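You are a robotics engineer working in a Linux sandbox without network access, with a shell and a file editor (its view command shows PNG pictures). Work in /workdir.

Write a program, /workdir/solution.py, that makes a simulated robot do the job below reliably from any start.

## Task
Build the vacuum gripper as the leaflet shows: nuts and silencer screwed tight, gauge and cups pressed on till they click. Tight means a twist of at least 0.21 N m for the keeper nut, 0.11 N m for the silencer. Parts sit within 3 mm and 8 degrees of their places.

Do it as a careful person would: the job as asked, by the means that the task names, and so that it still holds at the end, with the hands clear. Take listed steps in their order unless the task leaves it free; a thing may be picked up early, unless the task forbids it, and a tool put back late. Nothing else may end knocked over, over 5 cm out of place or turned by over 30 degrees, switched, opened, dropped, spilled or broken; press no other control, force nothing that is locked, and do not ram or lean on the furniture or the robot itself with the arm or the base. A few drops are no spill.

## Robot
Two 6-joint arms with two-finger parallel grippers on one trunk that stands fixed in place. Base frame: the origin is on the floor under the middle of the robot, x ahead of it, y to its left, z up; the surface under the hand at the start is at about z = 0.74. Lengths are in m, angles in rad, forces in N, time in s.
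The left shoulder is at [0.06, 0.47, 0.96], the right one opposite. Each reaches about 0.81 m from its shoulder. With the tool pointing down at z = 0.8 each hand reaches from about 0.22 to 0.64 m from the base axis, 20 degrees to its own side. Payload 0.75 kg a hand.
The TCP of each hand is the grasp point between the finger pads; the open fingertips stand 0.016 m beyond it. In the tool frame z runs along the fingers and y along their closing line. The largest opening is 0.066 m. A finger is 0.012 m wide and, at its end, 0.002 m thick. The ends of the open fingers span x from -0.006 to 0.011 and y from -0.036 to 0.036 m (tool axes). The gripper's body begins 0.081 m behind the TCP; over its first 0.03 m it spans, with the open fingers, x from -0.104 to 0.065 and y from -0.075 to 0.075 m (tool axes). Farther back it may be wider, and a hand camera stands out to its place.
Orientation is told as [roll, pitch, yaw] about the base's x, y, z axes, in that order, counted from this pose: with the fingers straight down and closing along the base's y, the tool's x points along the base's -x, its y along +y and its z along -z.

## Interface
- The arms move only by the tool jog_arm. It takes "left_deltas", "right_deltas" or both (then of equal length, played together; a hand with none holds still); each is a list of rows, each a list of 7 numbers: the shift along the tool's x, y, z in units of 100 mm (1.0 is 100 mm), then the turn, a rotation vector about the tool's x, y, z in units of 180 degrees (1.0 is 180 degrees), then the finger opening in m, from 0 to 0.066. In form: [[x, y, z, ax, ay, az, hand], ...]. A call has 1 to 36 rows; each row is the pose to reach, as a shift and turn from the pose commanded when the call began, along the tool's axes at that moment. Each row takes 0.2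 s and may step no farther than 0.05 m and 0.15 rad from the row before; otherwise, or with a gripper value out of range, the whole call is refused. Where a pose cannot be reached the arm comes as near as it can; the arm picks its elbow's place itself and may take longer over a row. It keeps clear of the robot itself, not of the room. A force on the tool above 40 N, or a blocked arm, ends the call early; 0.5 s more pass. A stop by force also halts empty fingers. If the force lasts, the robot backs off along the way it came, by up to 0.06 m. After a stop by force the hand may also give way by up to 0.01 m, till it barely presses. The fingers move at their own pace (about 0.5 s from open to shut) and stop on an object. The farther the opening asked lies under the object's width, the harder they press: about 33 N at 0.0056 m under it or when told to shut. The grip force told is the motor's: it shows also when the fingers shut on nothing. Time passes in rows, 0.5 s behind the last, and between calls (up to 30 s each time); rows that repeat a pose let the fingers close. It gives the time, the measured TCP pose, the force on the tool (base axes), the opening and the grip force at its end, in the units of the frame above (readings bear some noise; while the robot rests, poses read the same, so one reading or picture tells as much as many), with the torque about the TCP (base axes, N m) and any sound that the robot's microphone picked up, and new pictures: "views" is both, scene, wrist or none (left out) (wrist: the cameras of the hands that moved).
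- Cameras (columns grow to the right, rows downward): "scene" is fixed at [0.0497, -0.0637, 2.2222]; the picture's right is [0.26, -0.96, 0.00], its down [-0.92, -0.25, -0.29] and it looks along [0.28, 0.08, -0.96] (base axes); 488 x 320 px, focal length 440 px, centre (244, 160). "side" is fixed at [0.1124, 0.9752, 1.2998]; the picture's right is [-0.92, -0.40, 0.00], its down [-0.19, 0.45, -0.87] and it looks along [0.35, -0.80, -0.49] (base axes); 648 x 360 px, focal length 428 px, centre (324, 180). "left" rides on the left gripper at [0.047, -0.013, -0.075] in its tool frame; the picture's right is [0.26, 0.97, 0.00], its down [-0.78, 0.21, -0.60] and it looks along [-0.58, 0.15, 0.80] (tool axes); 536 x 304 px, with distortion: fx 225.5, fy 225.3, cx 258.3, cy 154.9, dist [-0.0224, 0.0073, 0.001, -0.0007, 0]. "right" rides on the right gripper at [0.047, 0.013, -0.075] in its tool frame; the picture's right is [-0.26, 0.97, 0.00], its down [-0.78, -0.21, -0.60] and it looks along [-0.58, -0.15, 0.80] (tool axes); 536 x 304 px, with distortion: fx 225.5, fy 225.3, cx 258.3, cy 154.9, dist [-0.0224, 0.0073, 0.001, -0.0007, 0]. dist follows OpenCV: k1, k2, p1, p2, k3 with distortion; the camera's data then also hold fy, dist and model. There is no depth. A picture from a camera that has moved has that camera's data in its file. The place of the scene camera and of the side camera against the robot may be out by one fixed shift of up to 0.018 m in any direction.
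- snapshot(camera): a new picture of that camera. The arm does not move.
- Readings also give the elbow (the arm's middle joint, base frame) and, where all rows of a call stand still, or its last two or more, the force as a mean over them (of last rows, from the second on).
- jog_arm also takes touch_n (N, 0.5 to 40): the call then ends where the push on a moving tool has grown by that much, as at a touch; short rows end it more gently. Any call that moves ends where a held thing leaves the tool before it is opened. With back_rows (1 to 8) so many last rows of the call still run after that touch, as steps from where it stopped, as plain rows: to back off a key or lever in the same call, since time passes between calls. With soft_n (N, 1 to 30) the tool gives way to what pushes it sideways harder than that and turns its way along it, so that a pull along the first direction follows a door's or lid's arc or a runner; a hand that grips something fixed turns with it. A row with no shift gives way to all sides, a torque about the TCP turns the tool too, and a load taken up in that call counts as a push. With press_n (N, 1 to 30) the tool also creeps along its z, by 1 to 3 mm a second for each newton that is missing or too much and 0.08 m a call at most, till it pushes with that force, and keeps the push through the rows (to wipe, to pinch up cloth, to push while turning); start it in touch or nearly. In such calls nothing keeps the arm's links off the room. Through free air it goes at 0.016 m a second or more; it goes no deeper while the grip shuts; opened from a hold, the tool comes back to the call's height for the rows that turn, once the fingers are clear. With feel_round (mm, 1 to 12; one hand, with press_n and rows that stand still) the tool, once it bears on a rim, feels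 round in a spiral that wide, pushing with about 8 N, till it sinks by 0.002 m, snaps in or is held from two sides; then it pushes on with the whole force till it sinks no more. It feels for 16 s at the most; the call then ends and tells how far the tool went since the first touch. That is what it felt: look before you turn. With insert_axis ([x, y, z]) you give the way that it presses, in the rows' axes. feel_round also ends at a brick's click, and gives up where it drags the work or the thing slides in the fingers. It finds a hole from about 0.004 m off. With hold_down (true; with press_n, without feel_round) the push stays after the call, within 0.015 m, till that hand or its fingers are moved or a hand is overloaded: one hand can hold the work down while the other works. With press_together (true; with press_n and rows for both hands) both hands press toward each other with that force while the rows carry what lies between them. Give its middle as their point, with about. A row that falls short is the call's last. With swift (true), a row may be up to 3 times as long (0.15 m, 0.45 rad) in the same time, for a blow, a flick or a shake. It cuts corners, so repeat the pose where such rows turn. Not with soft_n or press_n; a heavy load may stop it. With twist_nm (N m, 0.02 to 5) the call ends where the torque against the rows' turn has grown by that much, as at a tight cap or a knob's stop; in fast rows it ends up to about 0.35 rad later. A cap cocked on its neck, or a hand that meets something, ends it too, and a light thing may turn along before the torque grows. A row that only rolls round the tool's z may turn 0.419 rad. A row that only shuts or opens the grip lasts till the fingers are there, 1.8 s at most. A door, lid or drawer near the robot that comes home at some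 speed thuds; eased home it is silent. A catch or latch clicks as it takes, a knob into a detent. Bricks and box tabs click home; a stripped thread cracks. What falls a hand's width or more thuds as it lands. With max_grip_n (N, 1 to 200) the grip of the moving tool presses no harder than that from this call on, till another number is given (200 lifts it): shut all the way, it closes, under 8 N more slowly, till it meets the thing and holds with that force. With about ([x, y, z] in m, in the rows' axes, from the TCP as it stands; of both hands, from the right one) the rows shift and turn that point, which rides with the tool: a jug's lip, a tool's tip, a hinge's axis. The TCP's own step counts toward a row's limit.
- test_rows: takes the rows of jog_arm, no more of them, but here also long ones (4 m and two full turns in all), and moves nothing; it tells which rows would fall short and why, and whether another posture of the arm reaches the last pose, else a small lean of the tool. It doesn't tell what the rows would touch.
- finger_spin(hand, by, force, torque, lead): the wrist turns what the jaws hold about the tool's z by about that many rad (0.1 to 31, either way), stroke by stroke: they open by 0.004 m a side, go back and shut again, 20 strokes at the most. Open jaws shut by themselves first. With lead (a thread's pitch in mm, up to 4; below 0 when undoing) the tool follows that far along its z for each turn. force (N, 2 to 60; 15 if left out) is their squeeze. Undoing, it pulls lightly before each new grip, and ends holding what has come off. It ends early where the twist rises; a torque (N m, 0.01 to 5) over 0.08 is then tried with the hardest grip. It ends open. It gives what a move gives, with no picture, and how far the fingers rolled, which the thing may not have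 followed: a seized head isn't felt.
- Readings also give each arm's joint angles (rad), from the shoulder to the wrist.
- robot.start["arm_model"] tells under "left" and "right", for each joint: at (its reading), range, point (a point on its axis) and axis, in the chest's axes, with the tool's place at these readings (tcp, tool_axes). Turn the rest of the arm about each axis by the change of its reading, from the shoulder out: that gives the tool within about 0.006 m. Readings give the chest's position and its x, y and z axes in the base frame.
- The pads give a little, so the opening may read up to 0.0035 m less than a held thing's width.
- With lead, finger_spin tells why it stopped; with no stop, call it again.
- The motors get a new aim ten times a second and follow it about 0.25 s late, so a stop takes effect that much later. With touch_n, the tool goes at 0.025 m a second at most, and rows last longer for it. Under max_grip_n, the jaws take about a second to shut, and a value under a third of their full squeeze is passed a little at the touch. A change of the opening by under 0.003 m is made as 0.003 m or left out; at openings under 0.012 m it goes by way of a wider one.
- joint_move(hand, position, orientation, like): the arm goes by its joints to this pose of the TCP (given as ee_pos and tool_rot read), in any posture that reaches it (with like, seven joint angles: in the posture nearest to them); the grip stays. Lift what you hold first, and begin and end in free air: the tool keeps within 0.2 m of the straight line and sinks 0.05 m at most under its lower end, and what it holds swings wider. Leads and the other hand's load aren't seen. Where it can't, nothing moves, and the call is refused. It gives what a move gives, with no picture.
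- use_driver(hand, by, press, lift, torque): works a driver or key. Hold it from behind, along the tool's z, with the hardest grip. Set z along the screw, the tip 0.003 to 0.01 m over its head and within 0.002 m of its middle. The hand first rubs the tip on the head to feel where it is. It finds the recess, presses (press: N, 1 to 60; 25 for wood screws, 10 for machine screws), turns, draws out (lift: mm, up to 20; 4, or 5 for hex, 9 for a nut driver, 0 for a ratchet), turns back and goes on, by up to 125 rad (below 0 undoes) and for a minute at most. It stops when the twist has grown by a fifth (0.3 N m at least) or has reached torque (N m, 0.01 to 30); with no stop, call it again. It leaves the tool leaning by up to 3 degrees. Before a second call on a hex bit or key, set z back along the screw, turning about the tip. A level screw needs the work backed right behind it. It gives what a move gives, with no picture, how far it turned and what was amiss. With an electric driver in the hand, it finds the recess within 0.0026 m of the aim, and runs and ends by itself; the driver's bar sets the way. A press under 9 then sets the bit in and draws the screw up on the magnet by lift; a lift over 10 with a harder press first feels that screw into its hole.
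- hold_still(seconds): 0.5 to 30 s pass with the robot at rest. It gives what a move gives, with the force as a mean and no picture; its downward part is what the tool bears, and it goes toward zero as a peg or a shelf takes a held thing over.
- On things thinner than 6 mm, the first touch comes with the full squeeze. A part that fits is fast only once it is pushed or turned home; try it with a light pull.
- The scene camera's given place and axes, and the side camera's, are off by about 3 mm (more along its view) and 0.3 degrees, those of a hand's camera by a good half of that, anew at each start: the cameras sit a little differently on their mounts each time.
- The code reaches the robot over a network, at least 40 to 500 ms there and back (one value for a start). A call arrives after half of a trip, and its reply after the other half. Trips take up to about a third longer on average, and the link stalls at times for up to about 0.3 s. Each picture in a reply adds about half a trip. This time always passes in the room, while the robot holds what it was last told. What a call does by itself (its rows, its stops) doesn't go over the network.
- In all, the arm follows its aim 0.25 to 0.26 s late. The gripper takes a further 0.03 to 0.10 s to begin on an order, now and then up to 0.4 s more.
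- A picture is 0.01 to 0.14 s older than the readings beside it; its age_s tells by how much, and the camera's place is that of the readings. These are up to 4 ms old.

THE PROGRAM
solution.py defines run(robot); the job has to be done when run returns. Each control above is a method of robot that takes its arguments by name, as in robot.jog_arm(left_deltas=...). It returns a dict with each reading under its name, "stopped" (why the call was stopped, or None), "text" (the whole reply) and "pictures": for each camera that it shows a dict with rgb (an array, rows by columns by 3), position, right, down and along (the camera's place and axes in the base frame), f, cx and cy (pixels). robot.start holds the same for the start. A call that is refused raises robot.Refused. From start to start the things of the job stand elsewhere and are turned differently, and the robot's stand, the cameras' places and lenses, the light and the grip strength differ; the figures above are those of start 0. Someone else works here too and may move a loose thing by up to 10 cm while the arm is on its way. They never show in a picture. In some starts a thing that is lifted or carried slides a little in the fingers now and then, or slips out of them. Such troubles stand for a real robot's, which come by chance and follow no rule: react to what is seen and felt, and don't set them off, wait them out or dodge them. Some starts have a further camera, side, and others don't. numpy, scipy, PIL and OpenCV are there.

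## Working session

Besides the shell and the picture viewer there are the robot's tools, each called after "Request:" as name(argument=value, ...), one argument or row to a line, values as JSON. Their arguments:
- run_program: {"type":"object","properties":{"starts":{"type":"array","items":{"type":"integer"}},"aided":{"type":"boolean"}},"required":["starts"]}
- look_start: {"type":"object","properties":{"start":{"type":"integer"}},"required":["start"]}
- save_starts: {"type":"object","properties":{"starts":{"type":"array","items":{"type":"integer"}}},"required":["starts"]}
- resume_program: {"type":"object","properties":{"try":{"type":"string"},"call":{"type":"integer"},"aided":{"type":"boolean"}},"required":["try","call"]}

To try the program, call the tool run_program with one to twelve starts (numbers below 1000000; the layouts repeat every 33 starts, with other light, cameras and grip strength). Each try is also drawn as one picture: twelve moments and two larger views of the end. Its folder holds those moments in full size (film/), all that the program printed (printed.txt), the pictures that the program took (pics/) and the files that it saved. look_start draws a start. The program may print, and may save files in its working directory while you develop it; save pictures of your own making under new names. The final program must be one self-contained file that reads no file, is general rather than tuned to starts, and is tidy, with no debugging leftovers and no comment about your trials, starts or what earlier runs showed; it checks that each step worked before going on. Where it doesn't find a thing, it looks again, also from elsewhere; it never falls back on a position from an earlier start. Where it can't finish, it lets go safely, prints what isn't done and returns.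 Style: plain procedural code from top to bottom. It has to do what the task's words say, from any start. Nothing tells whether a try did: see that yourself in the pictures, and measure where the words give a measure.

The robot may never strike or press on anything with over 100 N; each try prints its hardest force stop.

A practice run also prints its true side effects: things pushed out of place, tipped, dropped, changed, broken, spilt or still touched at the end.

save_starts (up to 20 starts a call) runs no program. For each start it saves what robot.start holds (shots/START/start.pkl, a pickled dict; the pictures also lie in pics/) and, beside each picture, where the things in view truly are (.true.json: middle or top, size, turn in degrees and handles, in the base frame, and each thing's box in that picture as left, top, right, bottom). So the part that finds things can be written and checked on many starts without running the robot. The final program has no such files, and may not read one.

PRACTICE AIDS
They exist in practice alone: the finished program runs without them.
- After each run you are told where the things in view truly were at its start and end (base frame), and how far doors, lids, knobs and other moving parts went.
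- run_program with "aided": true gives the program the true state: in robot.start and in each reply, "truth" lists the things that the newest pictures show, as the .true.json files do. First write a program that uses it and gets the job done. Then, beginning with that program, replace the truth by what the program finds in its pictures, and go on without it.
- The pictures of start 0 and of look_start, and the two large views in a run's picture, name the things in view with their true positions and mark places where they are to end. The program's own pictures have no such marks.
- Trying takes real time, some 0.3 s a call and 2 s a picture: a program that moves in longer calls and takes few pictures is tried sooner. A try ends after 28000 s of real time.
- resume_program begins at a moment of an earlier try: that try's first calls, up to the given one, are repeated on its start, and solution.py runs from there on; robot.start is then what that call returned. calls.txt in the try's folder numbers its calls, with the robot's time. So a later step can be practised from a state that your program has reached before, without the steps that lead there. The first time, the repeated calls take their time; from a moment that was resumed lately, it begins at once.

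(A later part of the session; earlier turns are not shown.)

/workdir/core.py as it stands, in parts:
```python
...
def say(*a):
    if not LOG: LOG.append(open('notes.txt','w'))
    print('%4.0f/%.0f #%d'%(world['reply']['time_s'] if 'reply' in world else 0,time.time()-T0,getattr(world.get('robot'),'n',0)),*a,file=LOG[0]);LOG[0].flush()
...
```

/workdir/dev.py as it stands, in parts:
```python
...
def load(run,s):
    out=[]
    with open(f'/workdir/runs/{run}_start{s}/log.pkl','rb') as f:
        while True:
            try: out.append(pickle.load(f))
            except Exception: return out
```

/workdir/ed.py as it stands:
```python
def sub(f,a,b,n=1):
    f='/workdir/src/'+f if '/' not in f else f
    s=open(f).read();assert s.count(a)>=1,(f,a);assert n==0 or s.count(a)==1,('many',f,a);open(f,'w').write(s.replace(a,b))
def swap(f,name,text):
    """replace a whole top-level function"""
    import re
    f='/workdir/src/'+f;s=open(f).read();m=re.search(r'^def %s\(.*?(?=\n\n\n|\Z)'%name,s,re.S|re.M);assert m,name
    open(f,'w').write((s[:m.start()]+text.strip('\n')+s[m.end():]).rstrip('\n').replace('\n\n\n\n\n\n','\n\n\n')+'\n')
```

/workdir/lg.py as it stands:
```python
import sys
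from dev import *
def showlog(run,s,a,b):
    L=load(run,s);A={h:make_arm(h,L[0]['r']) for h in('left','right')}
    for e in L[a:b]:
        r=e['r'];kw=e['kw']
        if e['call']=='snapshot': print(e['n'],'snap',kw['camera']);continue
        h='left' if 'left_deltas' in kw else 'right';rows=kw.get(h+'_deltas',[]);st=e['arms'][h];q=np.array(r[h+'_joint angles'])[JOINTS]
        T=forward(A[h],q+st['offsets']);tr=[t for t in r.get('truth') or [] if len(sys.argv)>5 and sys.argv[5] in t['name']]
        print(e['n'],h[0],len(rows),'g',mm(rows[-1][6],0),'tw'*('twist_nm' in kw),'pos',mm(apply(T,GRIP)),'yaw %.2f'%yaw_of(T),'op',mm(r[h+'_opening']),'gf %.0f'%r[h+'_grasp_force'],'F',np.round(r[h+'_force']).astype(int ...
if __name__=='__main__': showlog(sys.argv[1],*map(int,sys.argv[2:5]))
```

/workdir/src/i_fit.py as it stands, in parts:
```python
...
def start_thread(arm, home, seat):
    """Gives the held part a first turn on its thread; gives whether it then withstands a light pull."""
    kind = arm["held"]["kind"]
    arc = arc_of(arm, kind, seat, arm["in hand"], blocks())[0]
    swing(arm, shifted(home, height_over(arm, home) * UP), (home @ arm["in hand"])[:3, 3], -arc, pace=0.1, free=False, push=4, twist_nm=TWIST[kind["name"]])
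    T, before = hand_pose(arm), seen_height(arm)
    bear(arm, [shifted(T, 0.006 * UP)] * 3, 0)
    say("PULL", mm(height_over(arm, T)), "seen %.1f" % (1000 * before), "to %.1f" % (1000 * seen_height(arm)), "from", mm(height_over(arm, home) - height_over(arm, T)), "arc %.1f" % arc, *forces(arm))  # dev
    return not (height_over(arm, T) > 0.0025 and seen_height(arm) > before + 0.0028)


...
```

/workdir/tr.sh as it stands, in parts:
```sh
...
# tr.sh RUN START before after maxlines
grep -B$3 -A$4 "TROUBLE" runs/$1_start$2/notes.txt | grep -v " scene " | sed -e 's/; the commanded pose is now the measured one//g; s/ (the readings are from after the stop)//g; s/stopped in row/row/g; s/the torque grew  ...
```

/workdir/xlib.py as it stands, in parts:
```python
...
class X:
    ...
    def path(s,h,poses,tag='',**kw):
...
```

```bash
cd /workdir && grep -n -B14 -A26 -m1 "TROUBLE no stem" runs/028_start219/notes.txt | grep -vE " scene [^s]| held | press " | cut -c1-150; grep -E "PLAN stem|set down" runs/028_start219/notes.txt | tail -5 | cut -c1-150;  grep -B12 -A6 "to 6.5" runs/028_*/notes.txt | cut -d/ -f2- | sed 's/notes.txt//' | cut -c1-150 | grep -vE "held"
```

```text
446- 540/971 #400 offer m0.80 n104 s2 miss [-2 0.9 -20.9] turn [8 3 -0] TRUE [397 119] foot 807.0 tilt 0 yaw -62.0
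448- 542/975 #402 offer m0.83 n102 s0 miss [-0.2 -0.6 -20.1] turn [3 -4 0] TRUE [395 120] foot 806.0 tilt 0 yaw -62.0
450- 544/978 #404 offer m0.83 n103 s0 miss [0.7 -0.1 -19.9] turn [3 -4 -0] TRUE [394 120] foot 806.0 tilt 0 yaw -62.0
452- 546/982 #406 offer m0.84 n103 s1 miss [0.3 -0 -19.8] turn [3 -3 -0] TRUE [394 120] foot 806.0 tilt 0 yaw -62.0
453- 548/985 #407 entered 10.0 10.9 F [2.0, -1.0, 2.0] M [0.14, 0.12, -0.02] op 20.5 
454- 549/987 #408 entered 2.0 0.7 F [3.0, -3.0, 2.0] M [0.14, 0.09, -0.01] op 20.5 
457- 555/998 #414   part stem m0.85 n156 s0 c0.94 up1.00
458- 555/998 #414 SEATED stem [0.1 0.2 -0.2] TRUE [395 120] foot 786.0 tilt 0 yaw -62.0
459- 555/998 #414 BUILT stem [-40 70]
460: 555/998 #414 TROUBLE no stem is found that can be taken
469- 562/1009 #417 scene silencer 0.93 [268 359 740] 1.0
470- 562/1009 #417 TROUBLE no stem is found that can be taken
479- 562/1012 #418 scene silencer 0.92 [268 359 740] 1.0
480- 562/1012 #418 TROUBLE no stem is found that can be taken
 562/1019 #419 PLAN stem [-40 -70] left False 13.61 lean 110 from [579 418 756] to [391 357 756]
 594/1052 #436 set down [391 356.1 752.9] [345 933 -107] F [-7.0, 4.0, 3.0] M [-0.13, -0.12, -0.06] op 20.5 
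 597/1057 #439 PLAN stem [-40 -70] left False 0.96 lean 45 from [383 357 754] to [360 500 740]
 620/1081 #452 set down [358.7 501.2 740.4] [7 4 1000] F [-10.0, -2.0, 12.0] M [0.08, -0.08, 0.05] op 20.5 
 622/1084 #455 PLAN stem [-40 -70] left True 0.57 lean 15 from [358 500 740] to [395 -21 787]
028_start240/-1497/3575 #796 offer m0.76 n261 s7 miss [0.1 0.2 -41.5] turn [2 3 0] 
028_start240/-1500/3581 #798 offer m0.76 n258 s3 miss [0.3 0.2 -30.1] turn [2 4 0] 
028_start240/-1503/3586 #800 offer m0.74 n233 s7 miss [-0.3 0.2 -23.6] turn [1 3 0] 
028_start240/-1506/3590 #801 entered 14.0 13.6 F [2.0, -2.0, 3.0] M [0.15, 0.13, 0.0] op 31.4 
028_start240/-1508/3593 #802 entered 9.0 9.2 F [1.0, -2.0, 2.0] M [0.13, 0.13, -0.01] op 31.4 
028_start240/-1509/3599 #803 press 3.0 h 6.5 d [-0.3 -0.2 -0][-1 1 3] F [6.0, -5.0, 5.0] M [0.19, 0.12, -0.03] op 31.4 
028_start240/-1510/3604 #804 press 2.9 h 6.0 d [-0.7 0.2 0][-0 3 3] F [-7.0, 6.0, 7.0] M [0.06, -0.08, 0.04] op 31.4 
028_start240/-1511/3609 #805 press 4.0 h 6.0 d [-0.3 -0.2 0][2 5 1] F [-6.0, 6.0, 10.0] M [0.29, 0.1, 0.01] op 31.4 
028_start240/-1512/3615 #806 press 4.0 h 5.9 d [-0.7 0.1 -0][-1 2 1] F [10.0, -11.0, 4.0] M [0.25, 0.28, -0.02] op 31.4 
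028_start240/:1527/3703 #811 PULL 2.3 seen 3.6 to 6.5 from 4.9 arc 3.8 F [-2.0, 2.0, -16.0] M [-0.44, -0.45, -0.02] op 31.4 
028_start240/-1531/3716 #814   part silencer m0.79 n90 s1 c0.60 up1.00
028_start240/-1531/3716 #814 SEATED silencer [-0.4 0.2 3] 
028_start240/-1531/3717 #814 SCREW left arc 3.80 lean 0
028_start240/-1540/3725 #816   part silencer m0.88 n94 s0 c0.95 up1.00
028_start240/-1540/3725 #816 approach silencer miss [-0.9 0.3 -45] turn 3.0 off [-0.1 0.2 1]
028_start240/-1544/3728 #818   part silencer m0.84 n104 s1 c0.90 up1.00
```

```bash
cd /workdir && python - <<'E'
from ed import *
sub('i_fit.py','before + 0.0028)','before + 0.0032)')
E
cat src/a_base.py src/c_edges.py; cat build.py
```

```text
import math

import cv2
import numpy as np
from scipy.spatial.transform import Rotation

UP = np.array([0.0, 0.0, 1.0])
DOWN = np.diag([-1.0, 1.0, -1.0])
JOINTS = [0, 1, 3, 4, 5, 6]
TABLE = 0.74
OPEN = 0.066
STIFFNESS = np.array([100, 265, 235, 72, 72, 30])

world = {}


class Trouble(Exception):
    """A step went otherwise than planned."""


# ---------------------------------------------------------------- geometry

def unit(v):
    return v / (np.linalg.norm(v, axis=-1, keepdims=True) + 1e-12)


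def turn(vector):
    return cv2.Rodrigues(np.asarray(vector, float))[0]


def turn_vector(R):
    return Rotation.from_matrix(R).as_rotvec()


def about_y(a):
    c, s = math.cos(a), math.sin(a)
    return np.array([[c, 0, s], [0, 1, 0], [-s, 0, c]])


def about_z(a):
    c, s = math.cos(a), math.sin(a)
    return np.array([[c, -s, 0], [s, c, 0], [0, 0, 1]])


def pose(p, R=np.eye(3)):
    T = np.eye(4)
    T[:3, :3], T[:3, 3] = R, p
    return T


def inverse(T):
    return pose(-T[:3, :3].T @ T[:3, 3], T[:3, :3].T)


def apply(T, points):
    return np.asarray(points) @ T[:3, :3].T + T[:3, 3]


def shifted(T, d):
    return pose(T[:3, 3] + d, T[:3, :3])


def nudged(T, d, centre):
    """T shifted by d[:3] and turned by d[3:] about centre."""
    R = turn(d[3:])
    return pose(R @ (T[:3, 3] - centre) + centre + d[:3], R @ T[:3, :3])


def apart(A, B):
    return np.linalg.norm(A[:3, 3] - B[:3, 3]), np.linalg.norm(turn_vector(A[:3, :3].T @ B[:3, :3]))


def wrap(a):
    return (a + math.pi) % (2 * math.pi) - math.pi


def yaw_of(T):
    return math.atan2(T[1, 0], T[0, 0])


def upright(T):
    return T[2, 2] > 0.95


def hand_axes(heading, lean):
    """Fingers closing level and leaning by lean from straight down toward heading."""
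    return about_z(heading) @ about_y(-lean) @ DOWN


# -------------------------------------------------------------- kinematics

def make_arm(name, start):
    model = start["arm_model"][name]
    points = np.array(model["point"]) + np.round(start["chest position"], 3)
    at = np.array(model["at"])[JOINTS]
    sign = float(np.sign(model["axis"][0][2]))
    upper = (about_z(sign * at[0]) @ about_y(at[1])).T @ (points[3] - points[1])
    arm = {
        "name": name, "sign": sign, "side": float(np.sign(points[1][1])), "shoulder": points[1], "upper": upper * [1, 0, 1],
        "fore": np.linalg.norm(points[5] - points[3]),
        "tool": np.linalg.norm(np.array(model["tcp"]) - model["point"][5]),
        "range": np.array(model["range"])[JOINTS],
        "q": at, "way": np.zeros(6), "grip": OPEN, "opening": OPEN, "held": None, "hold": 0.0,
        "offsets": np.zeros(6), "slot": slice(4, 16) if name == "left" else slice(16, 28),
    }
    arm["command"] = at - lag(at, arm["way"])
    picture = start["pictures"][name]
    arm["mount"] = arm["given mount"] = inverse(read_pose(arm, start)) @ camera_pose(picture)
    return arm


def read_pose(arm, reply):
    R = Rotation.from_euler("xyz", reply[arm["name"] + "_tool_rot"]).as_matrix() @ DOWN
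    return pose(reply[arm["name"] + "_ee_pos"], R)


def camera_pose(picture):
    axes = np.array([picture["right"], picture["down"], picture["along"]], float).T
    return pose(picture["position"], Rotation.from_matrix(axes).as_matrix())


def chain(arm, q):
    """The tool's pose and each joint's axis and a point on it."""
    s = arm["sign"]
    R0 = about_z(s * q[0])
    elbow = arm["shoulder"] + R0 @ about_y(q[1]) @ arm["upper"]
    R2 = R0 @ about_y(q[1] + q[2])
    wrist = elbow + arm["fore"] * R2[:, 2]
    R4 = R2 @ about_z(s * q[3]) @ about_y(q[4])
    R = R4 @ about_z(s * q[5])
    axes = np.array([s * UP, R0[:, 1], R0[:, 1], s * R2[:, 2], R4[:, 1], s * R[:, 2]])
    points = np.array([arm["shoulder"], arm["shoulder"], elbow, wrist, wrist, wrist])
    return pose(wrist + arm["tool"] * R[:, 2], R), axes, points


def forward(arm, q):
    return chain(arm, q)[0]


def jacobian(arm, q, point=None):
    T, axes, points = chain(arm, q)
    return np.vstack([np.cross(axes, (T[:3, 3] if point is None else point) - points).T, axes.T])


def solve(arm, T):
    """The joint angles (elbow up, wrist bent down) that give the tool's pose T, or None."""
    s = arm["sign"]
    x, y, z = T[:3, 3] - arm["tool"] * T[:3, 2] - arm["shoulder"]
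    a, b = math.hypot(arm["upper"][0], arm["upper"][2]), arm["fore"]
    crank = math.atan2(arm["upper"][0], arm["upper"][2])
    c = (x * x + y * y + z * z - a * a - b * b) / (2 * a * b)
    if abs(c) > 1:
        return None
    bend = math.acos(c)
    waist = math.atan2(y, x)
    shoulder = math.atan2(math.hypot(x, y), z) - math.atan2(b * math.sin(bend), a + b * c) - crank
    W = (about_z(waist) @ about_y(shoulder + bend + crank)).T @ T[:3, :3]
    return np.array([s * waist, shoulder, bend + crank, s * math.atan2(W[1, 2], W[0, 2]),
                     math.acos(min(1.0, max(-1.0, W[2, 2]))), s * math.atan2(W[2, 1], -W[2, 0])])


def hand_pose(arm):
    """Where the tool truly is: the joints' readings with their offsets."""
    return forward(arm, arm["q"] + arm["offsets"])


def friction(q):
    return np.array([0.0026, 0.005 + 0.58 * sag(q)[1], 0.0075, 0.0025, 0.0045, 0.0035])


def sag(q):
    tip = math.sin(q[1] + q[2]) * math.cos(q[4]) + math.cos(q[1] + q[2]) * math.sin(q[4]) * math.cos(q[3])
    return np.array([0, 0.02 * math.sin(q[1]) + 0.008 * math.cos(q[1]) + 0.01 * math.sin(q[1] + q[2]) + 0.002 * tip,
                     0.008 * math.sin(q[1] + q[2]), -0.007 * math.sin(q[1] + q[2]) * math.sin(q[4]) * math.sin(q[3]),
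                     0.007 * (math.cos(q[1] + q[2]) * math.sin(q[4]) + math.sin(q[1] + q[2]) * math.cos(q[4]) * math.cos(q[3])), 0])


def lag(q, way):
    """How far each joint rests from its command after last moving the way given."""
    return sag(q) - 0.9 * way * friction(q)
# ------------------------------------------------- fitting outlines to pictures

def make_view(name, picture):
    """A camera's picture freed of distortion, with its pinhole matrix."""
    K = np.array([[picture["f"], 0, picture["cx"]], [0, picture.get("fy", picture["f"]), picture["cy"]], [0, 0, 1]])
    rgb = np.ascontiguousarray(picture["rgb"])
    if picture.get("dist") is not None:
        u, v = cv2.initUndistortRectifyMap(K, np.array(picture["dist"], float), None, K, rgb.shape[1::-1], cv2.CV_32F)
        rgb = cv2.remap(rgb, u, v, cv2.INTER_CUBIC, borderMode=cv2.BORDER_REPLICATE)
    free = np.zeros(rgb.shape[:2], np.uint8)
    free[4:-4, 4:-4] = 1
    return {"name": name, "rgb": rgb.astype(np.float32), "K": K, "free": free, "T": camera_pose(picture)}


def pixels(view, points):
    """Where points given in the camera's frame lie in its picture."""
    K = view["K"]
    return points[..., :2] / np.maximum(points[..., 2:], 0.004) * [K[0, 0], K[1, 1]] + K[:2, 2]


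def sample(image, uv):
    uv = np.asarray(uv, np.float32)
    flat = uv.reshape(-1, uv.shape[-2], 2)
    values = cv2.remap(image, flat, None, cv2.INTER_LINEAR, borderMode=cv2.BORDER_REPLICATE)
    return values.reshape(uv.shape[:-1] + image.shape[2:])


def in_sight(view, points):
    h, w = view["free"].shape
    u, v = np.moveaxis(np.rint(pixels(view, points)), -1, 0)
    return (view["free"][v.clip(0, h - 1).astype(int), u.clip(0, w - 1).astype(int)] > 0) & (points[..., 2] > 0.03)


def mask_hull(view, points, margin):
    hull = cv2.convexHull(np.rint(pixels(view, points)).astype(np.int32))
    cv2.fillConvexPoly(view["free"], hull, 0)
    cv2.polylines(view["free"], [hull], True, 0, 2 * margin)


def behind(points, bodies):
    """Which of the points the bodies, (shape, pose) in the camera's frame, hide."""
    hidden = np.zeros(len(points), bool)
    for shape, T in bodies:
        if len(shape["slices"]) == 0:
            continue
        eye = inverse(T)[:3, 3]
        local = apply(inverse(T), points)
        z, half_x, half_y = shape["slices"].T
        rise = (eye[2] - local[:, 2])[:, None]
        s = (z - local[:, 2:]) / np.where(abs(rise) < 1e-6, 1e-6, rise)
        x = abs(local[:, :1] + s * (eye[0] - local[:, :1]))
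        y = abs(local[:, 1:2] + s * (eye[1] - local[:, 1:2]))
        inside = (x < half_x - 0.0004) & (y < half_y - 0.0004) if shape["square"] else np.hypot(x, y) < half_x - 0.0004
        hidden |= (inside & (s > 0) & (s < 1) & (abs(z - local[:, 2:]) > 0.0004)).any(1)
    return hidden


def shape_edges(shape, eye, step):
    """Rows of (point, direction, way out, contrast) along a shape's edges as seen from eye, in its own frame."""
    parts = [np.zeros((0, 10))]
    lines = list(shape["lines"])
    for z, r, contrast, below, above, marked in shape["rings"]:
        a = np.linspace(0, 2 * math.pi, max(12, int(2 * math.pi * r / step)), endpoint=False)
        c, s, o = np.cos(a), np.sin(a), np.zeros(len(a))
        seen = [n[0] * (eye[0] * c + eye[1] * s - r) + n[1] * (eye[2] - z) > 0 for n in (below, above)]
        shown = seen[0] | seen[1] if marked else seen[0] != seen[1]
        parts.append(np.column_stack([r * c, r * s, z + o, -s, c, o, c, s, o, contrast + o])[shown])
    for z0, r0, z1, r1, contrast in shape["walls"]:
        reach = (r0 + (r1 - r0) / (z1 - z0) * (eye[2] - z0)) / (math.hypot(eye[0], eye[1]) + 1e-9)
        for side in (-1, 1) if abs(reach) < 0.9 else ():
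            out = about_z(math.atan2(eye[1], eye[0]) + side * math.acos(reach))[:, 0]
            lines.append((r0 * out + z0 * UP, r1 * out + z1 * UP, out, contrast))
    for a, b, out, contrast in lines:
        a, b = np.asarray(a, float), np.asarray(b, float)
        n = min(40, max(1, int(np.linalg.norm(b - a) / step)))
        points = a + np.outer((np.arange(n) + 0.5) / n, b - a)
        parts.append(np.column_stack([points, np.tile([*unit(b - a), *out, contrast], (n, 1))]))
    return np.vstack(parts)


def visible_edges(view, model, T, others=()):
    """The model's edge points in sight, with the edges' normals in the picture and their contrasts."""
    bodies = [(shape, T @ local) for shape, local in model]
    rows = []
    for shape, B in bodies:
        edges = shape_edges(shape, inverse(B)[:3, 3], 2.5 * max(B[2, 3], 0.07) / view["K"][0, 0])
        R = B[:3, :3]
        rows.append(np.column_stack([apply(B, edges[:, :3]), edges[:, 3:6] @ R.T, edges[:, 6:9] @ R.T, edges[:, 9]]))
    rows = np.vstack(rows)
    rows = rows[in_sight(view, rows[:, :3])]
    rows = rows[~behind(rows[:, :3], bodies + list(others))]
    points = rows[:, :3]
    uv = pixels(view, points)
    normals = unit((pixels(view, points + 1e-4 * rows[:, 3:6]) - uv)[:, ::-1] * [1, -1])
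    normals *= np.where(((pixels(view, points + 1e-4 * rows[:, 6:9]) - uv) * normals).sum(1) < 0, -1, 1)[:, None]
    return points, normals, rows[:, 9]


def edge_strength(slope, level, contrast):
    """From 0 to 1: how clearly a colour slope is an edge (contrast 1: brighter outside, -1: darker, 0: either)."""
    size = np.where(contrast == 0, np.sqrt((slope ** 2).mean(-1)), np.maximum(0, contrast * slope.mean(-1)))
    size = (size / (1.0 + 0.018 * level)) ** 2
    return size / (1 + size)


def edge_maps(view):
    """Edge strengths for 12 directions of the normal, first for either contrast and then for brighter outside."""
    if "maps" not in view:
        smooth = cv2.GaussianBlur(view["rgb"], (0, 0), 0.9)
        dx, dy = cv2.Sobel(smooth, -1, 1, 0, scale=0.125), cv2.Sobel(smooth, -1, 0, 1, scale=0.125)
        floor = (1.5 + 0.027 * smooth.mean(2)) ** 2 + (dx * dx + dy * dy).mean(2)
        xx, xy, yy = (dx * dx).mean(2) / floor, (dx * dy).mean(2) / floor, (dy * dy).mean(2) / floor
        either, signed = [], []
        for k in range(12):
            c, s = math.cos(k * math.pi / 6), math.sin(k * math.pi / 6)
            either.append((c * c * xx + 2 * c * s * xy + s * s * yy) ** 2 * view["free"] if k < 6 else either[k - 6])
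            signed.append(either[k] * (c * dx.mean(2) + s * dy.mean(2) > 0))
        view["maps"] = {0: np.array(either + signed, np.float32)}
    return view["maps"]


def blurred_maps(view, blur):
    maps = edge_maps(view)
    if blur not in maps:
        kernel = np.ones((blur + 1 | 1, blur + 1 | 1), np.uint8)
        maps[blur] = np.array([cv2.GaussianBlur(cv2.dilate(m, kernel), (0, 0), blur / 2) for m in maps[0]])
    return maps[blur]


def pixel_jacobian(view, points, centre, spread):
    """How each point moves in the picture with each column of spread, a shift and a turn about centre."""
    motion = spread[None, :3] + np.cross(spread[3:].T[None], (points - centre)[:, None]).transpose(0, 2, 1)
    scale = np.array([view["K"][0, 0], view["K"][1, 1]])[None, :, None] / points[:, 2, None, None]
    return scale * (motion[:, :2] - (points[:, :2] / points[:, 2:])[:, :, None] * motion[:, 2:])


def rough_fits(view, model, T, spread, others, count):
    """Up to count likely offsets of the model from T, in units of spread's columns, by drawing ever closer lots."""
    points, normals, contrast = visible_edges(view, model, T, others)
    if len(points) < 8:
        return []
    rng = np.random.default_rng(1)
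    pick = rng.permutation(len(points))[:160]
    points, normals, contrast = points[pick], normals[pick], contrast[pick]
    way = np.rint(np.arctan2(normals[:, 1], normals[:, 0]) * 6 / math.pi + 6 * (contrast < 0)).astype(int) % 12
    layer = way + 12 * (contrast != 0)
    J = pixel_jacobian(view, points, T[:3, 3], spread)
    across = np.einsum("ni,nik->nk", normals, J)
    stiffness = across.T @ across / len(points)
    h, w = view["free"].shape
    lots = rng.normal(size=(2500, spread.shape[1])) * 1.3
    for blur in (4, 2, 0):
        twists = lots @ spread.T
        turned = np.einsum("mij,nj->mni", Rotation.from_rotvec(twists[:, 3:]).as_matrix(), points - T[:3, 3])
        uv = np.rint(pixels(view, turned + T[:3, 3] + twists[:, None, :3]))
        seen = blurred_maps(view, blur)[layer, uv[..., 1].clip(0, h - 1).astype(int), uv[..., 0].clip(0, w - 1).astype(int)]
        order = np.argsort(0.004 * (lots ** 2).sum(1) - seen.mean(1))
        best = []
        for lot in lots[order[:400]]:
            if len(best) < (12 if blur else count) and all((lot - b) @ stiffness @ (lot - b) > 3 + blur for b in best):
                best.append(lot)
        root = np.linalg.cholesky(np.linalg.inv(stiffness * len(lot) / (0.8 * blur + 0.1) ** 2 + 2 * np.eye(len(lot))))
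        lots = np.repeat(best, 150, 0) + rng.normal(size=(150 * len(best), len(lot))) @ root.T
    return best


def nearest_edges(view, uv, normals, contrast, reach):
    """For each point the distance along its normal to the likeliest edge, and that edge's strength."""
    steps = np.arange(-reach - 2, reach + 2.01, 0.5)
    line = uv[:, None] + steps[None, :, None] * normals[:, None]
    along = (normals[:, ::-1] * [1, -1])[:, None]
    profile = sum(sample(view["rgb"], line + k * along) for k in (-1.0, 0.0, 1.0)) / 3
    slope = (2 * (profile[:, 3:-1] - profile[:, 1:-3]) + profile[:, 4:] - profile[:, :-4]) / 4
    steps = steps[2:-2]
    size = np.where(contrast[:, None] == 0, np.sqrt((slope ** 2).mean(2)), contrast[:, None] * slope.mean(2))
    strength = edge_strength(slope, profile[:, 2:-2].mean(2), contrast[:, None])
    peak = np.zeros(size.shape, bool)
    peak[:, 1:-1] = (size[:, 1:-1] >= size[:, :-2]) & (size[:, 1:-1] > size[:, 2:])
    k = np.argmax(peak * strength * np.exp(-0.5 * (steps / (0.7 * reach)) ** 2), 1).clip(1, len(steps) - 2)
    i = np.arange(len(uv))
    a, b, c = size[i, k - 1], size[i, k], size[i, k + 1]
    return steps[k] + 0.25 * ((a - c) / np.minimum(a - 2 * b + c, -1e-6)).clip(-1, 1), strength[i, k] * peak[i, k]


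def fine_fit(view, model, T, spread, others, lot):
    """The model's pose that best joins the picture's edges with the expectation T, with measures of the fit."""
    for reach, slack in ((4, 2.0), (3, 1.2), (2, 0.7), (2, 0.5), (2, 0.5)):
        B = nudged(T, spread @ lot, T[:3, 3])
        points, normals, contrast = visible_edges(view, model, B, others)
        if len(points) < 8:
            return None
        offset, strength = nearest_edges(view, pixels(view, points), normals, contrast, reach)
        full = np.einsum("ni,nik->nk", normals, pixel_jacobian(view, points, B[:3, 3], np.eye(6)))
        J, step = full @ spread, np.zeros(len(lot))
        for _ in range(3):
            miss = offset - J @ step
            weight = strength ** 2 / (1 + (miss / (1.5 * slack)) ** 2) ** 2 / (2 * slack) ** 2
            H = (J.T * weight) @ J + np.eye(len(lot))
            step = np.linalg.solve(H, J.T @ (weight * offset) - lot)
        lot = lot + step
    met = strength * np.exp(-0.5 * (miss / 0.7) ** 2)
    return {"T": nudged(T, spread @ lot, T[:3, 3]), "match": met.mean(), "count": met.sum(), "surprise": lot @ lot,
            "information": (full.T * weight) @ full, "covariance": spread @ np.linalg.solve(H, spread.T)}


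def fit(view, model, T, spread, others=(), tries=3):
    """The best fit of the model near its expected pose T in the camera's frame, or None."""
    lots = [np.zeros(spread.shape[1])] + (rough_fits(view, model, T, spread, others, tries) if tries else [])
    fits = [f for f in (fine_fit(view, model, T, spread, others, lot) for lot in lots) if f]
    return max(fits, key=lambda f: f["count"] * f["match"] ** 0.5 - 0.3 * f["surprise"], default=None)
import glob,sys
def build(dst='/workdir/core.py'):
    s='\n\n'.join(open(f).read().rstrip('\n')+'\n' for f in sorted(glob.glob('/workdir/src/*.py')))
    if dst.endswith('core.py'): s+='\n\n'+open('/workdir/hooks.py').read()
    else: s=''.join(l for l in s.splitlines(True) if not l.rstrip().endswith('# dev'))
    open(dst,'w').write(s)
if __name__=='__main__': build(*sys.argv[1:])
```

```bash
cd /workdir && python build.py /tmp/final.py && python - <<'E'
import ast,re,collections
src=open('/tmp/final.py').read();t=ast.parse(src)
names=collections.Counter(re.findall(r'[A-Za-z_]\w*',src))
for n in t.body:
    ids=[n.name] if isinstance(n,(ast.FunctionDef,ast.ClassDef)) else [x.id for tg in getattr(n,'targets',[]) for x in ast.walk(tg) if isinstance(x,ast.Name)]
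    for i in ids:
        if names[i]<2: print('unused',i)
    if isinstance(n,ast.FunctionDef):
        st=collections.Counter(x.id for x in ast.walk(n) if isinstance(x,ast.Name) and isinstance(x.ctx,ast.Store));ld={x.id for x in ast.walk(n) if isinstance(x,ast.Name) and isinstance(x.ctx,ast.Load)}
        u=[k for k in list(st)+[a.arg for a in n.args.args] if k not in ld and k!='_']
        if u: print(n.name,'unused locals',u)
keys=collections.Counter(re.findall(r'"([a-z_ ]+)"',src))
print([k for k,c in keys.items() if c==1 and not re.search(r'\b%s='%k,src)])
print(len(src.splitlines()),max(map(len,src.splitlines())),sum(len(l)>140 for l in src.splitlines()))
print([l for l in src.splitlines() if '#' in l and not l.startswith('# ---')])
E
python - <<'E'
import sys;sys.path.insert(0,'/workdir')
from dev import *
import collections
c=collections.Counter()
for s in (219,232,240,214):
    for e in load('028',s):
        h=e['r'].get('heard') if isinstance(e.get('r'),dict) else None
        if h: c[str(h)[:60]]+=1
print(c)
E
grep -hE "^ *[0-9/]+ #[0-9]+ (turned|STOP .*torque)" runs/028_start224/notes.txt | sed -e 's/stopped in row/row/; s/(the readings.*//' | grep -A1 STOP | cut -c1-150 | head -20
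```

```text
unused wrap
['arm_model', 'chest position', 'at', 'tcp', 'xyz', '_tool_rot', '_ee_pos', 'down', 'along', 'position', 'manifold', 'rail', 'cx', 'fy', 'cy', 'covariance', 'table colours', '_joint angles', '_opening', 'reply', '_deltas', 'a place is out of reach', 'click', 'torque', 'the plate is not found']
2042 160 21
["# Each material's colours against the table's, as logarithms (red over green, blue over green, brightness), and their spreads."]
Counter({'snap': 20, 'thud': 1})
 994/2483 #628 STOP row 9 (left hand): the torque grew by the amount asked; the commanded pose is now the measured one
 994/2483 #628 turned 0.90 of 2.09 total 30.2 F [-6.0, 6.0, -6.0] M [-0.46, -0.15, -0.31] op 28.1 row 9 (left hand): the torque grew by the amount ask
1002/2511 #634 STOP row 6 (left hand): the torque grew by the amount asked; the commanded pose is now the measured one
1002/2511 #634 turned 0.08 of 0.50 total 30.3 F [-5.0, 5.0, 1.0] M [-0.57, -0.02, -0.34] op 28.1 row 6 (left hand): the torque grew by the amount aske
--
1209/3259 #710 STOP row 8 (left hand): the torque grew by the amount asked; the commanded pose is now the measured one
1209/3259 #710 turned 0.77 of 3.80 total 31.1 F [2.0, -0.0, 1.0] M [-0.14, 0.07, -0.34] op 28.1 row 8 (left hand): the torque grew by the amount asked
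1219/3283 #716 STOP row 6 (left hand): the torque grew by the amount asked; the commanded pose is now the measured one
1219/3283 #716 turned 0.04 of 0.50 total 31.2 F [4.0, -3.0, 2.0] M [0.04, 0.13, -0.31] op 28.3 row 6 (left hand): the torque grew by the amount asked;
--
1457/3907 #830 STOP row 22 (right hand): the torque grew by the amount asked; the commanded pose is now the measured one
1457/3907 #830 turned 2.49 of 2.79 total 16.4 F [7.0, 9.0, 7.0] M [-0.11, -0.09, -0.3] op 31.2 row 22 (right hand): the torque grew by the amount aske
1468/3935 #836 STOP row 10 (right hand): the torque grew by the amount asked; the commanded pose is now the measured one
1468/3935 #836 turned 0.22 of 0.50 total 16.6 F [-4.0, -3.0, -1.0] M [-0.22, -0.32, -0.22] op 31.2 row 10 (right hand): the torque grew by the amount 
```

View /workdir/runs/028_start212/film.png

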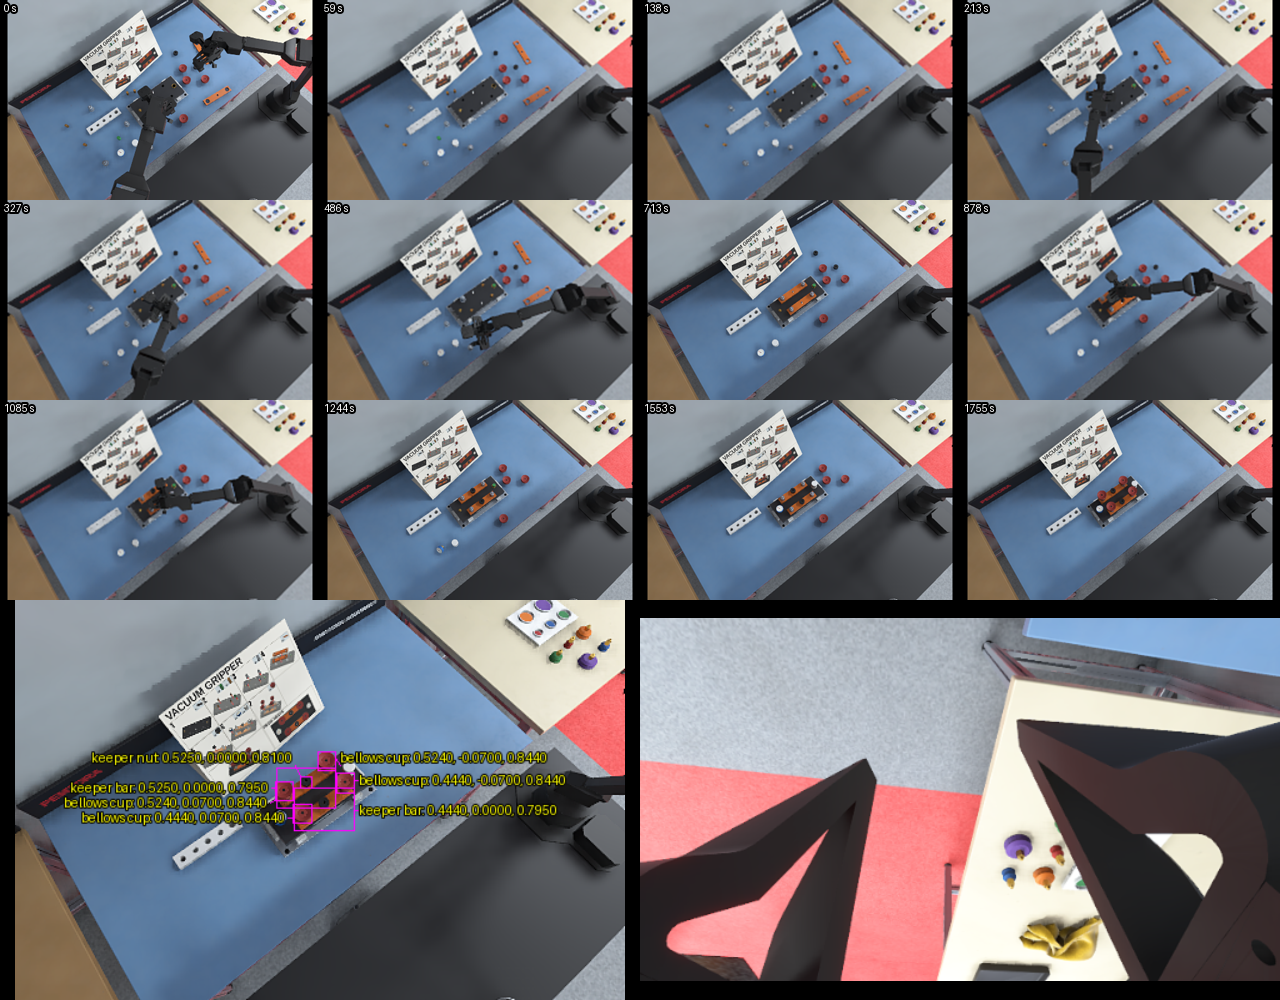

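```bash
cd /workdir && python - <<'E'
import glob,re,sys
sys.path.insert(0,'/workdir')
from dev import *
for d in sorted(glob.glob('runs/02[678]_start*')):
    L=open(d+'/notes.txt').read().split('\n');out=[]
    for i,l in enumerate(L):
        if re.search('BUILT (nut|sil)',l):
            T=[x for x in L[max(0,i-12):i] if ' turned ' in x][-2:]
            out.append(l.split('BUILT ')[1][:3]+':'+'/'.join('%s%s'%(re.search(r'M \[.*?, .*?, (.*?)\]',x)[1].lstrip('-'),'' if 'torque' in x else '?') for x in T))
    run,s=re.search(r'(\d+)_start(\d+)',d).groups()
    n=sum('snap' in str(e['r'].get('heard','')) for e in load(run,int(s)) if isinstance(e.get('r'),dict))
    b=sum(bool(re.search('BUILT (cup|gauge)',l)) for l in L)
    if out: print(run,s,'snaps',n,'of',b,*out)
E
```

```text
026 166 snaps 0 of 0 nut:0.29/0.12
026 167 snaps 5 of 5 nut:0.39/0.13 nut:0.43/0.18 sil:0.09/0.22
026 168 snaps 5 of 5 nut:0.41/0.23 nut:0.48/0.14 sil:0.2/0.12
026 169 snaps 0 of 0 nut:0.44/0.09
026 170 snaps 5 of 5 nut:0.28/0.46 nut:0.51/0.45 sil:0.22/0.01
026 171 snaps 5 of 5 nut:0.36/0.29 nut:0.32/0.31 sil:0.02/0.2
026 172 snaps 5 of 5 nut:0.19/0.33 nut:0.47/0.08 sil:0.28/0.08
026 173 snaps 0 of 0 nut:0.49/0.38 nut:0.31/0.07
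026 177 snaps 5 of 5 nut:0.3/0.32 nut:0.38/0.36 sil:0.23/0.13
026 182 snaps 5 of 5 nut:0.15/0.23 nut:0.33/0.26 sil:0.21/0.28
026 185 snaps 5 of 5 nut:0.02/0.16 nut:0.37/0.06 sil:0.29/0.25
027 178 snaps 5 of 5 nut:0.35/0.25 nut:0.35/0.12 sil:0.23/0.25
027 179 snaps 5 of 5 nut:0.29/0.26 nut:0.34/0.29 sil:0.18/0.22
027 180 snaps 5 of 5 nut:0.41/0.11 nut:0.42/0.29 sil:0.22/0.21
027 181 snaps 5 of 5 nut:0.29/0.1 nut:0.12/0.11 sil:0.17/0.22
027 188 snaps 5 of 5 nut:0.45/0.08 nut:0.33/0.2 sil:0.17/0.18
027 190 snaps 5 of 5 nut:0.43/0.26 nut:0.4/0.18 sil:0.2/0.21
027 202 snaps 5 of 5 nut:0.2/0.29 nut:0.25/0.24 sil:0.01/0.22
027 206 snaps 5 of 5 nut:0.39/0.22 nut:0.35/0.22 sil:0.2/0.21
027 207 snaps 1 of 1 nut:0.35/0.12 nut:0.28/0.2
028 210 snaps 5 of 5 nut:0.41/0.4 nut:0.34/0.28 sil:0.16/0.17
028 212 snaps 5 of 5 nut:0.28/0.26 nut:0.37/0.28 sil:0.26/0.25
028 214 snaps 5 of 5 nut:0.31/0.24 nut:0.34/0.24 sil:0.32/0.19
028 219 snaps 5 of 5 nut:0.33/0.23 nut:0.33/0.1 sil:0.22/0.15
028 224 snaps 5 of 5 nut:0.31/0.34 nut:0.34/0.31 sil:0.3/0.22
028 226 snaps 5 of 5 nut:0.38/0.38 nut:0.35/0.32 sil:0.23/0.2
028 232 snaps 5 of 5 nut:0.3/0.23 nut:0.2/0.14 sil:0.27/0.22
028 235 snaps 5 of 5 nut:0.29/0.22 nut:0.43/0.27 sil:0.09/0.21
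028 239 snaps 5 of 5 nut:0.45/0.31 nut:0.31/0.06 sil:0.29/0.2
028 240 snaps 5 of 5 nut:0.23/0.35 nut:0.26/0.09 sil:0.03/0.21
```

```bash
cd /workdir && grep -n "covariance\|wrap\|\"range\"\|'range'" hooks.py dev.py fake.py lg.py rc.py blk.py | cut -c1-120; grep -n "\"range\"" src/*.py | cut -c1-100; awk 'length>140 && !/# dev$/ {print FILENAME": "$0}' src/*.py; head -c 600 runs/028_start224/calls.txt
```

```text
fake.py:52:        return dict(T=T,match=0.8,count=100,surprise=1,information=np.eye(6)*1e6,covariance=np.eye(6)*1e-8)
src/a_base.py:102:        "range": np.array(model["range"])[JOINTS],
src/ca_colour.py:         maps = np.array([sum(np.exp(-0.5 * (((features - tint[:3]) / tint[3:]) ** 2).sum(2)) / tint[3:].prod() for tint in np.float32(tints))
src/f_plan.py:             block(plate @ at_mm(0, -118), 0, 0, 0.0125, plate[2, 3] + 0.0055), block(plate @ at_mm(0, 118), 0, 0, 0.008, plate[2, 3] + 0.013)]
src/f_plan.py:     return np.array(fixed_blocks() + [row for part in world["parts"] if part is not skip and part["T"] is not None for row in part_blocks(part)])
src/f_plan.py:     if q is None or not (0.48 < q[2] < 2.8 and 0.2 < q[4] < 2.1 and abs(q[3]) < 1.4 and abs(q[5]) < 2.7 and q[1] - arm["offsets"][1] < 1.228):
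src/f_plan.py:     return grips + [(1.0, grip_at([0, 0, max(0.0, tip_drop(lean) - kind["width"] / 2)], lean) @ endwise) for lean in np.radians(np.arange(-50, 51, 10))]
src/f_plan.py:                     cost, tool = min(((cost + max(stance_cost(arm, shifted(tool, s * shift), skin, rows, 0.03) for s in (0.33, 0.67, 1)), tool)
src/f_plan.py:                         tows.append({"cost": cost, "arm": arm, "part": part, "grip": inverse(tool) @ T, "from": T, "to": way[-1], "tow": shift})
src/f_plan.py:     others = [other for other in world["parts"] if other is not part and not other["built"] and other["T"] is not None and upright(other["T"])]
src/f_plan.py:         later += [row for x, y in places for row in part_blocks({"kind": kind, "T": world["plate"] @ at_mm(x, y, kind["seat"]), "built": True})]
src/f_plan.py:     same = [nudged(part["T"], np.array([*-middle_of(part)[:2], -floor_under(middle_of(part)), 0, 0, a]), middle_of(part)) for a in np.arange(0, 6.2, 0.785)]
src/f_plan.py:         skin = np.vstack([skin, apply(arm["in hand"], arm["held"]["kind"]["corners"][::2]), apply(arm["in hand"], arm["held"]["kind"]["paint"][::4, :3])])
src/f_plan.py:     for height, back in ((TRAVEL - 0.05, 0), (TRAVEL, 0), (TRAVEL, 0.05), (TRAVEL + 0.04, 0.05), (TRAVEL + 0.04, 0.12), (TRAVEL + 0.09, 0.2)):
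src/g_survey.py:         world["covers"].append((apply(front, [(x, y, z) for y in (-half, half) for x, z in ((-0.002, 0), (0.155, 0.27), (0.25, 0))]), SHADE))
src/g_survey.py:         if lost and score > least and near and not noted("empty", kind, T) and (kind["name"] in world["handled"] or floor_under(T[:3, 3]) == TABLE):
src/g_survey.py:     clash = lambda T, other: np.linalg.norm((apply(T, kind["height"] / 2 * UP) - middle_of(other))[:2]) < 0.3 * (kind["width"] + other["kind"]["width"]) + 0.003
src/g_survey.py:     guesses = [T for T in guesses if not any(clash(T, other) for other in others if other["kind"] is kind or other["seen"] > other["built"])]
src/g_survey.py:     stops = [(np.array([*part["hint"][:2], floor_under(part["hint"])]), twist) for part in lost if "hint" in part for twist in (0.0, 1.0, -1.0)]
src/i_fit.py:     swing(arm, shifted(home, height_over(arm, home) * UP), (home @ arm["in hand"])[:3, 3], -arc, pace=0.1, free=False, push=4, twist_nm=TWIST[kind["name"]])
src/i_fit.py:     options = [(*arc_of(arm, kind, seat, grip, rows), cost + 0.5 * parked(arm), arm, grip) for arm in world["arms"] for cost, grip in grips_of(kind)]
src/j_job.py:                  sightings=[], errors=np.zeros(len(DOUBT)), doubt=np.diag(DOUBT ** 2), empty=[], handled=set(), leeway=0.0, shift=np.zeros(3),
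src/j_job.py:                  parts=[{"kind": kind, "T": None, "seen": False, "fast": False, "built": False} for kind in KINDS.values() for _ in range(kind["count"])])
1 5.3 s jog_arm
2 9.6 s jog_arm
3 9.7 s snapshot
4 18.1 s jog_arm
5 18.3 s snapshot
6 21.4 s jog_arm
7 21.6 s snapshot
8 25.3 s jog_arm
9 25.5 s snapshot
10 27.9 s jog_arm
11 28.1 s snapshot
12 34.6 s jog_arm
13 41.4 s jog_arm
14 41.6 s snapshot
15 44.7 s jog_arm
16 44.9 s snapshot
17 48.7 s jog_arm
18 48.9 s snapshot
19 51.0 s jog_arm
20 51.2 s snapshot
21 52.9 s jog_arm
22 59.6 s jog_arm
23 59.8 s snapshot
24 70.1 s jog_arm
25 70.4 s snapshot
26 72.8 s jog_arm
27 73.0 s snapshot
28 74.9 s jog_arm
29 75.1 s snapshot
30 76.7 s jog_arm
31 77.9 s jog_arm
32 78.1 s snapshot
33 84.4 s jog_arm
34 8
```

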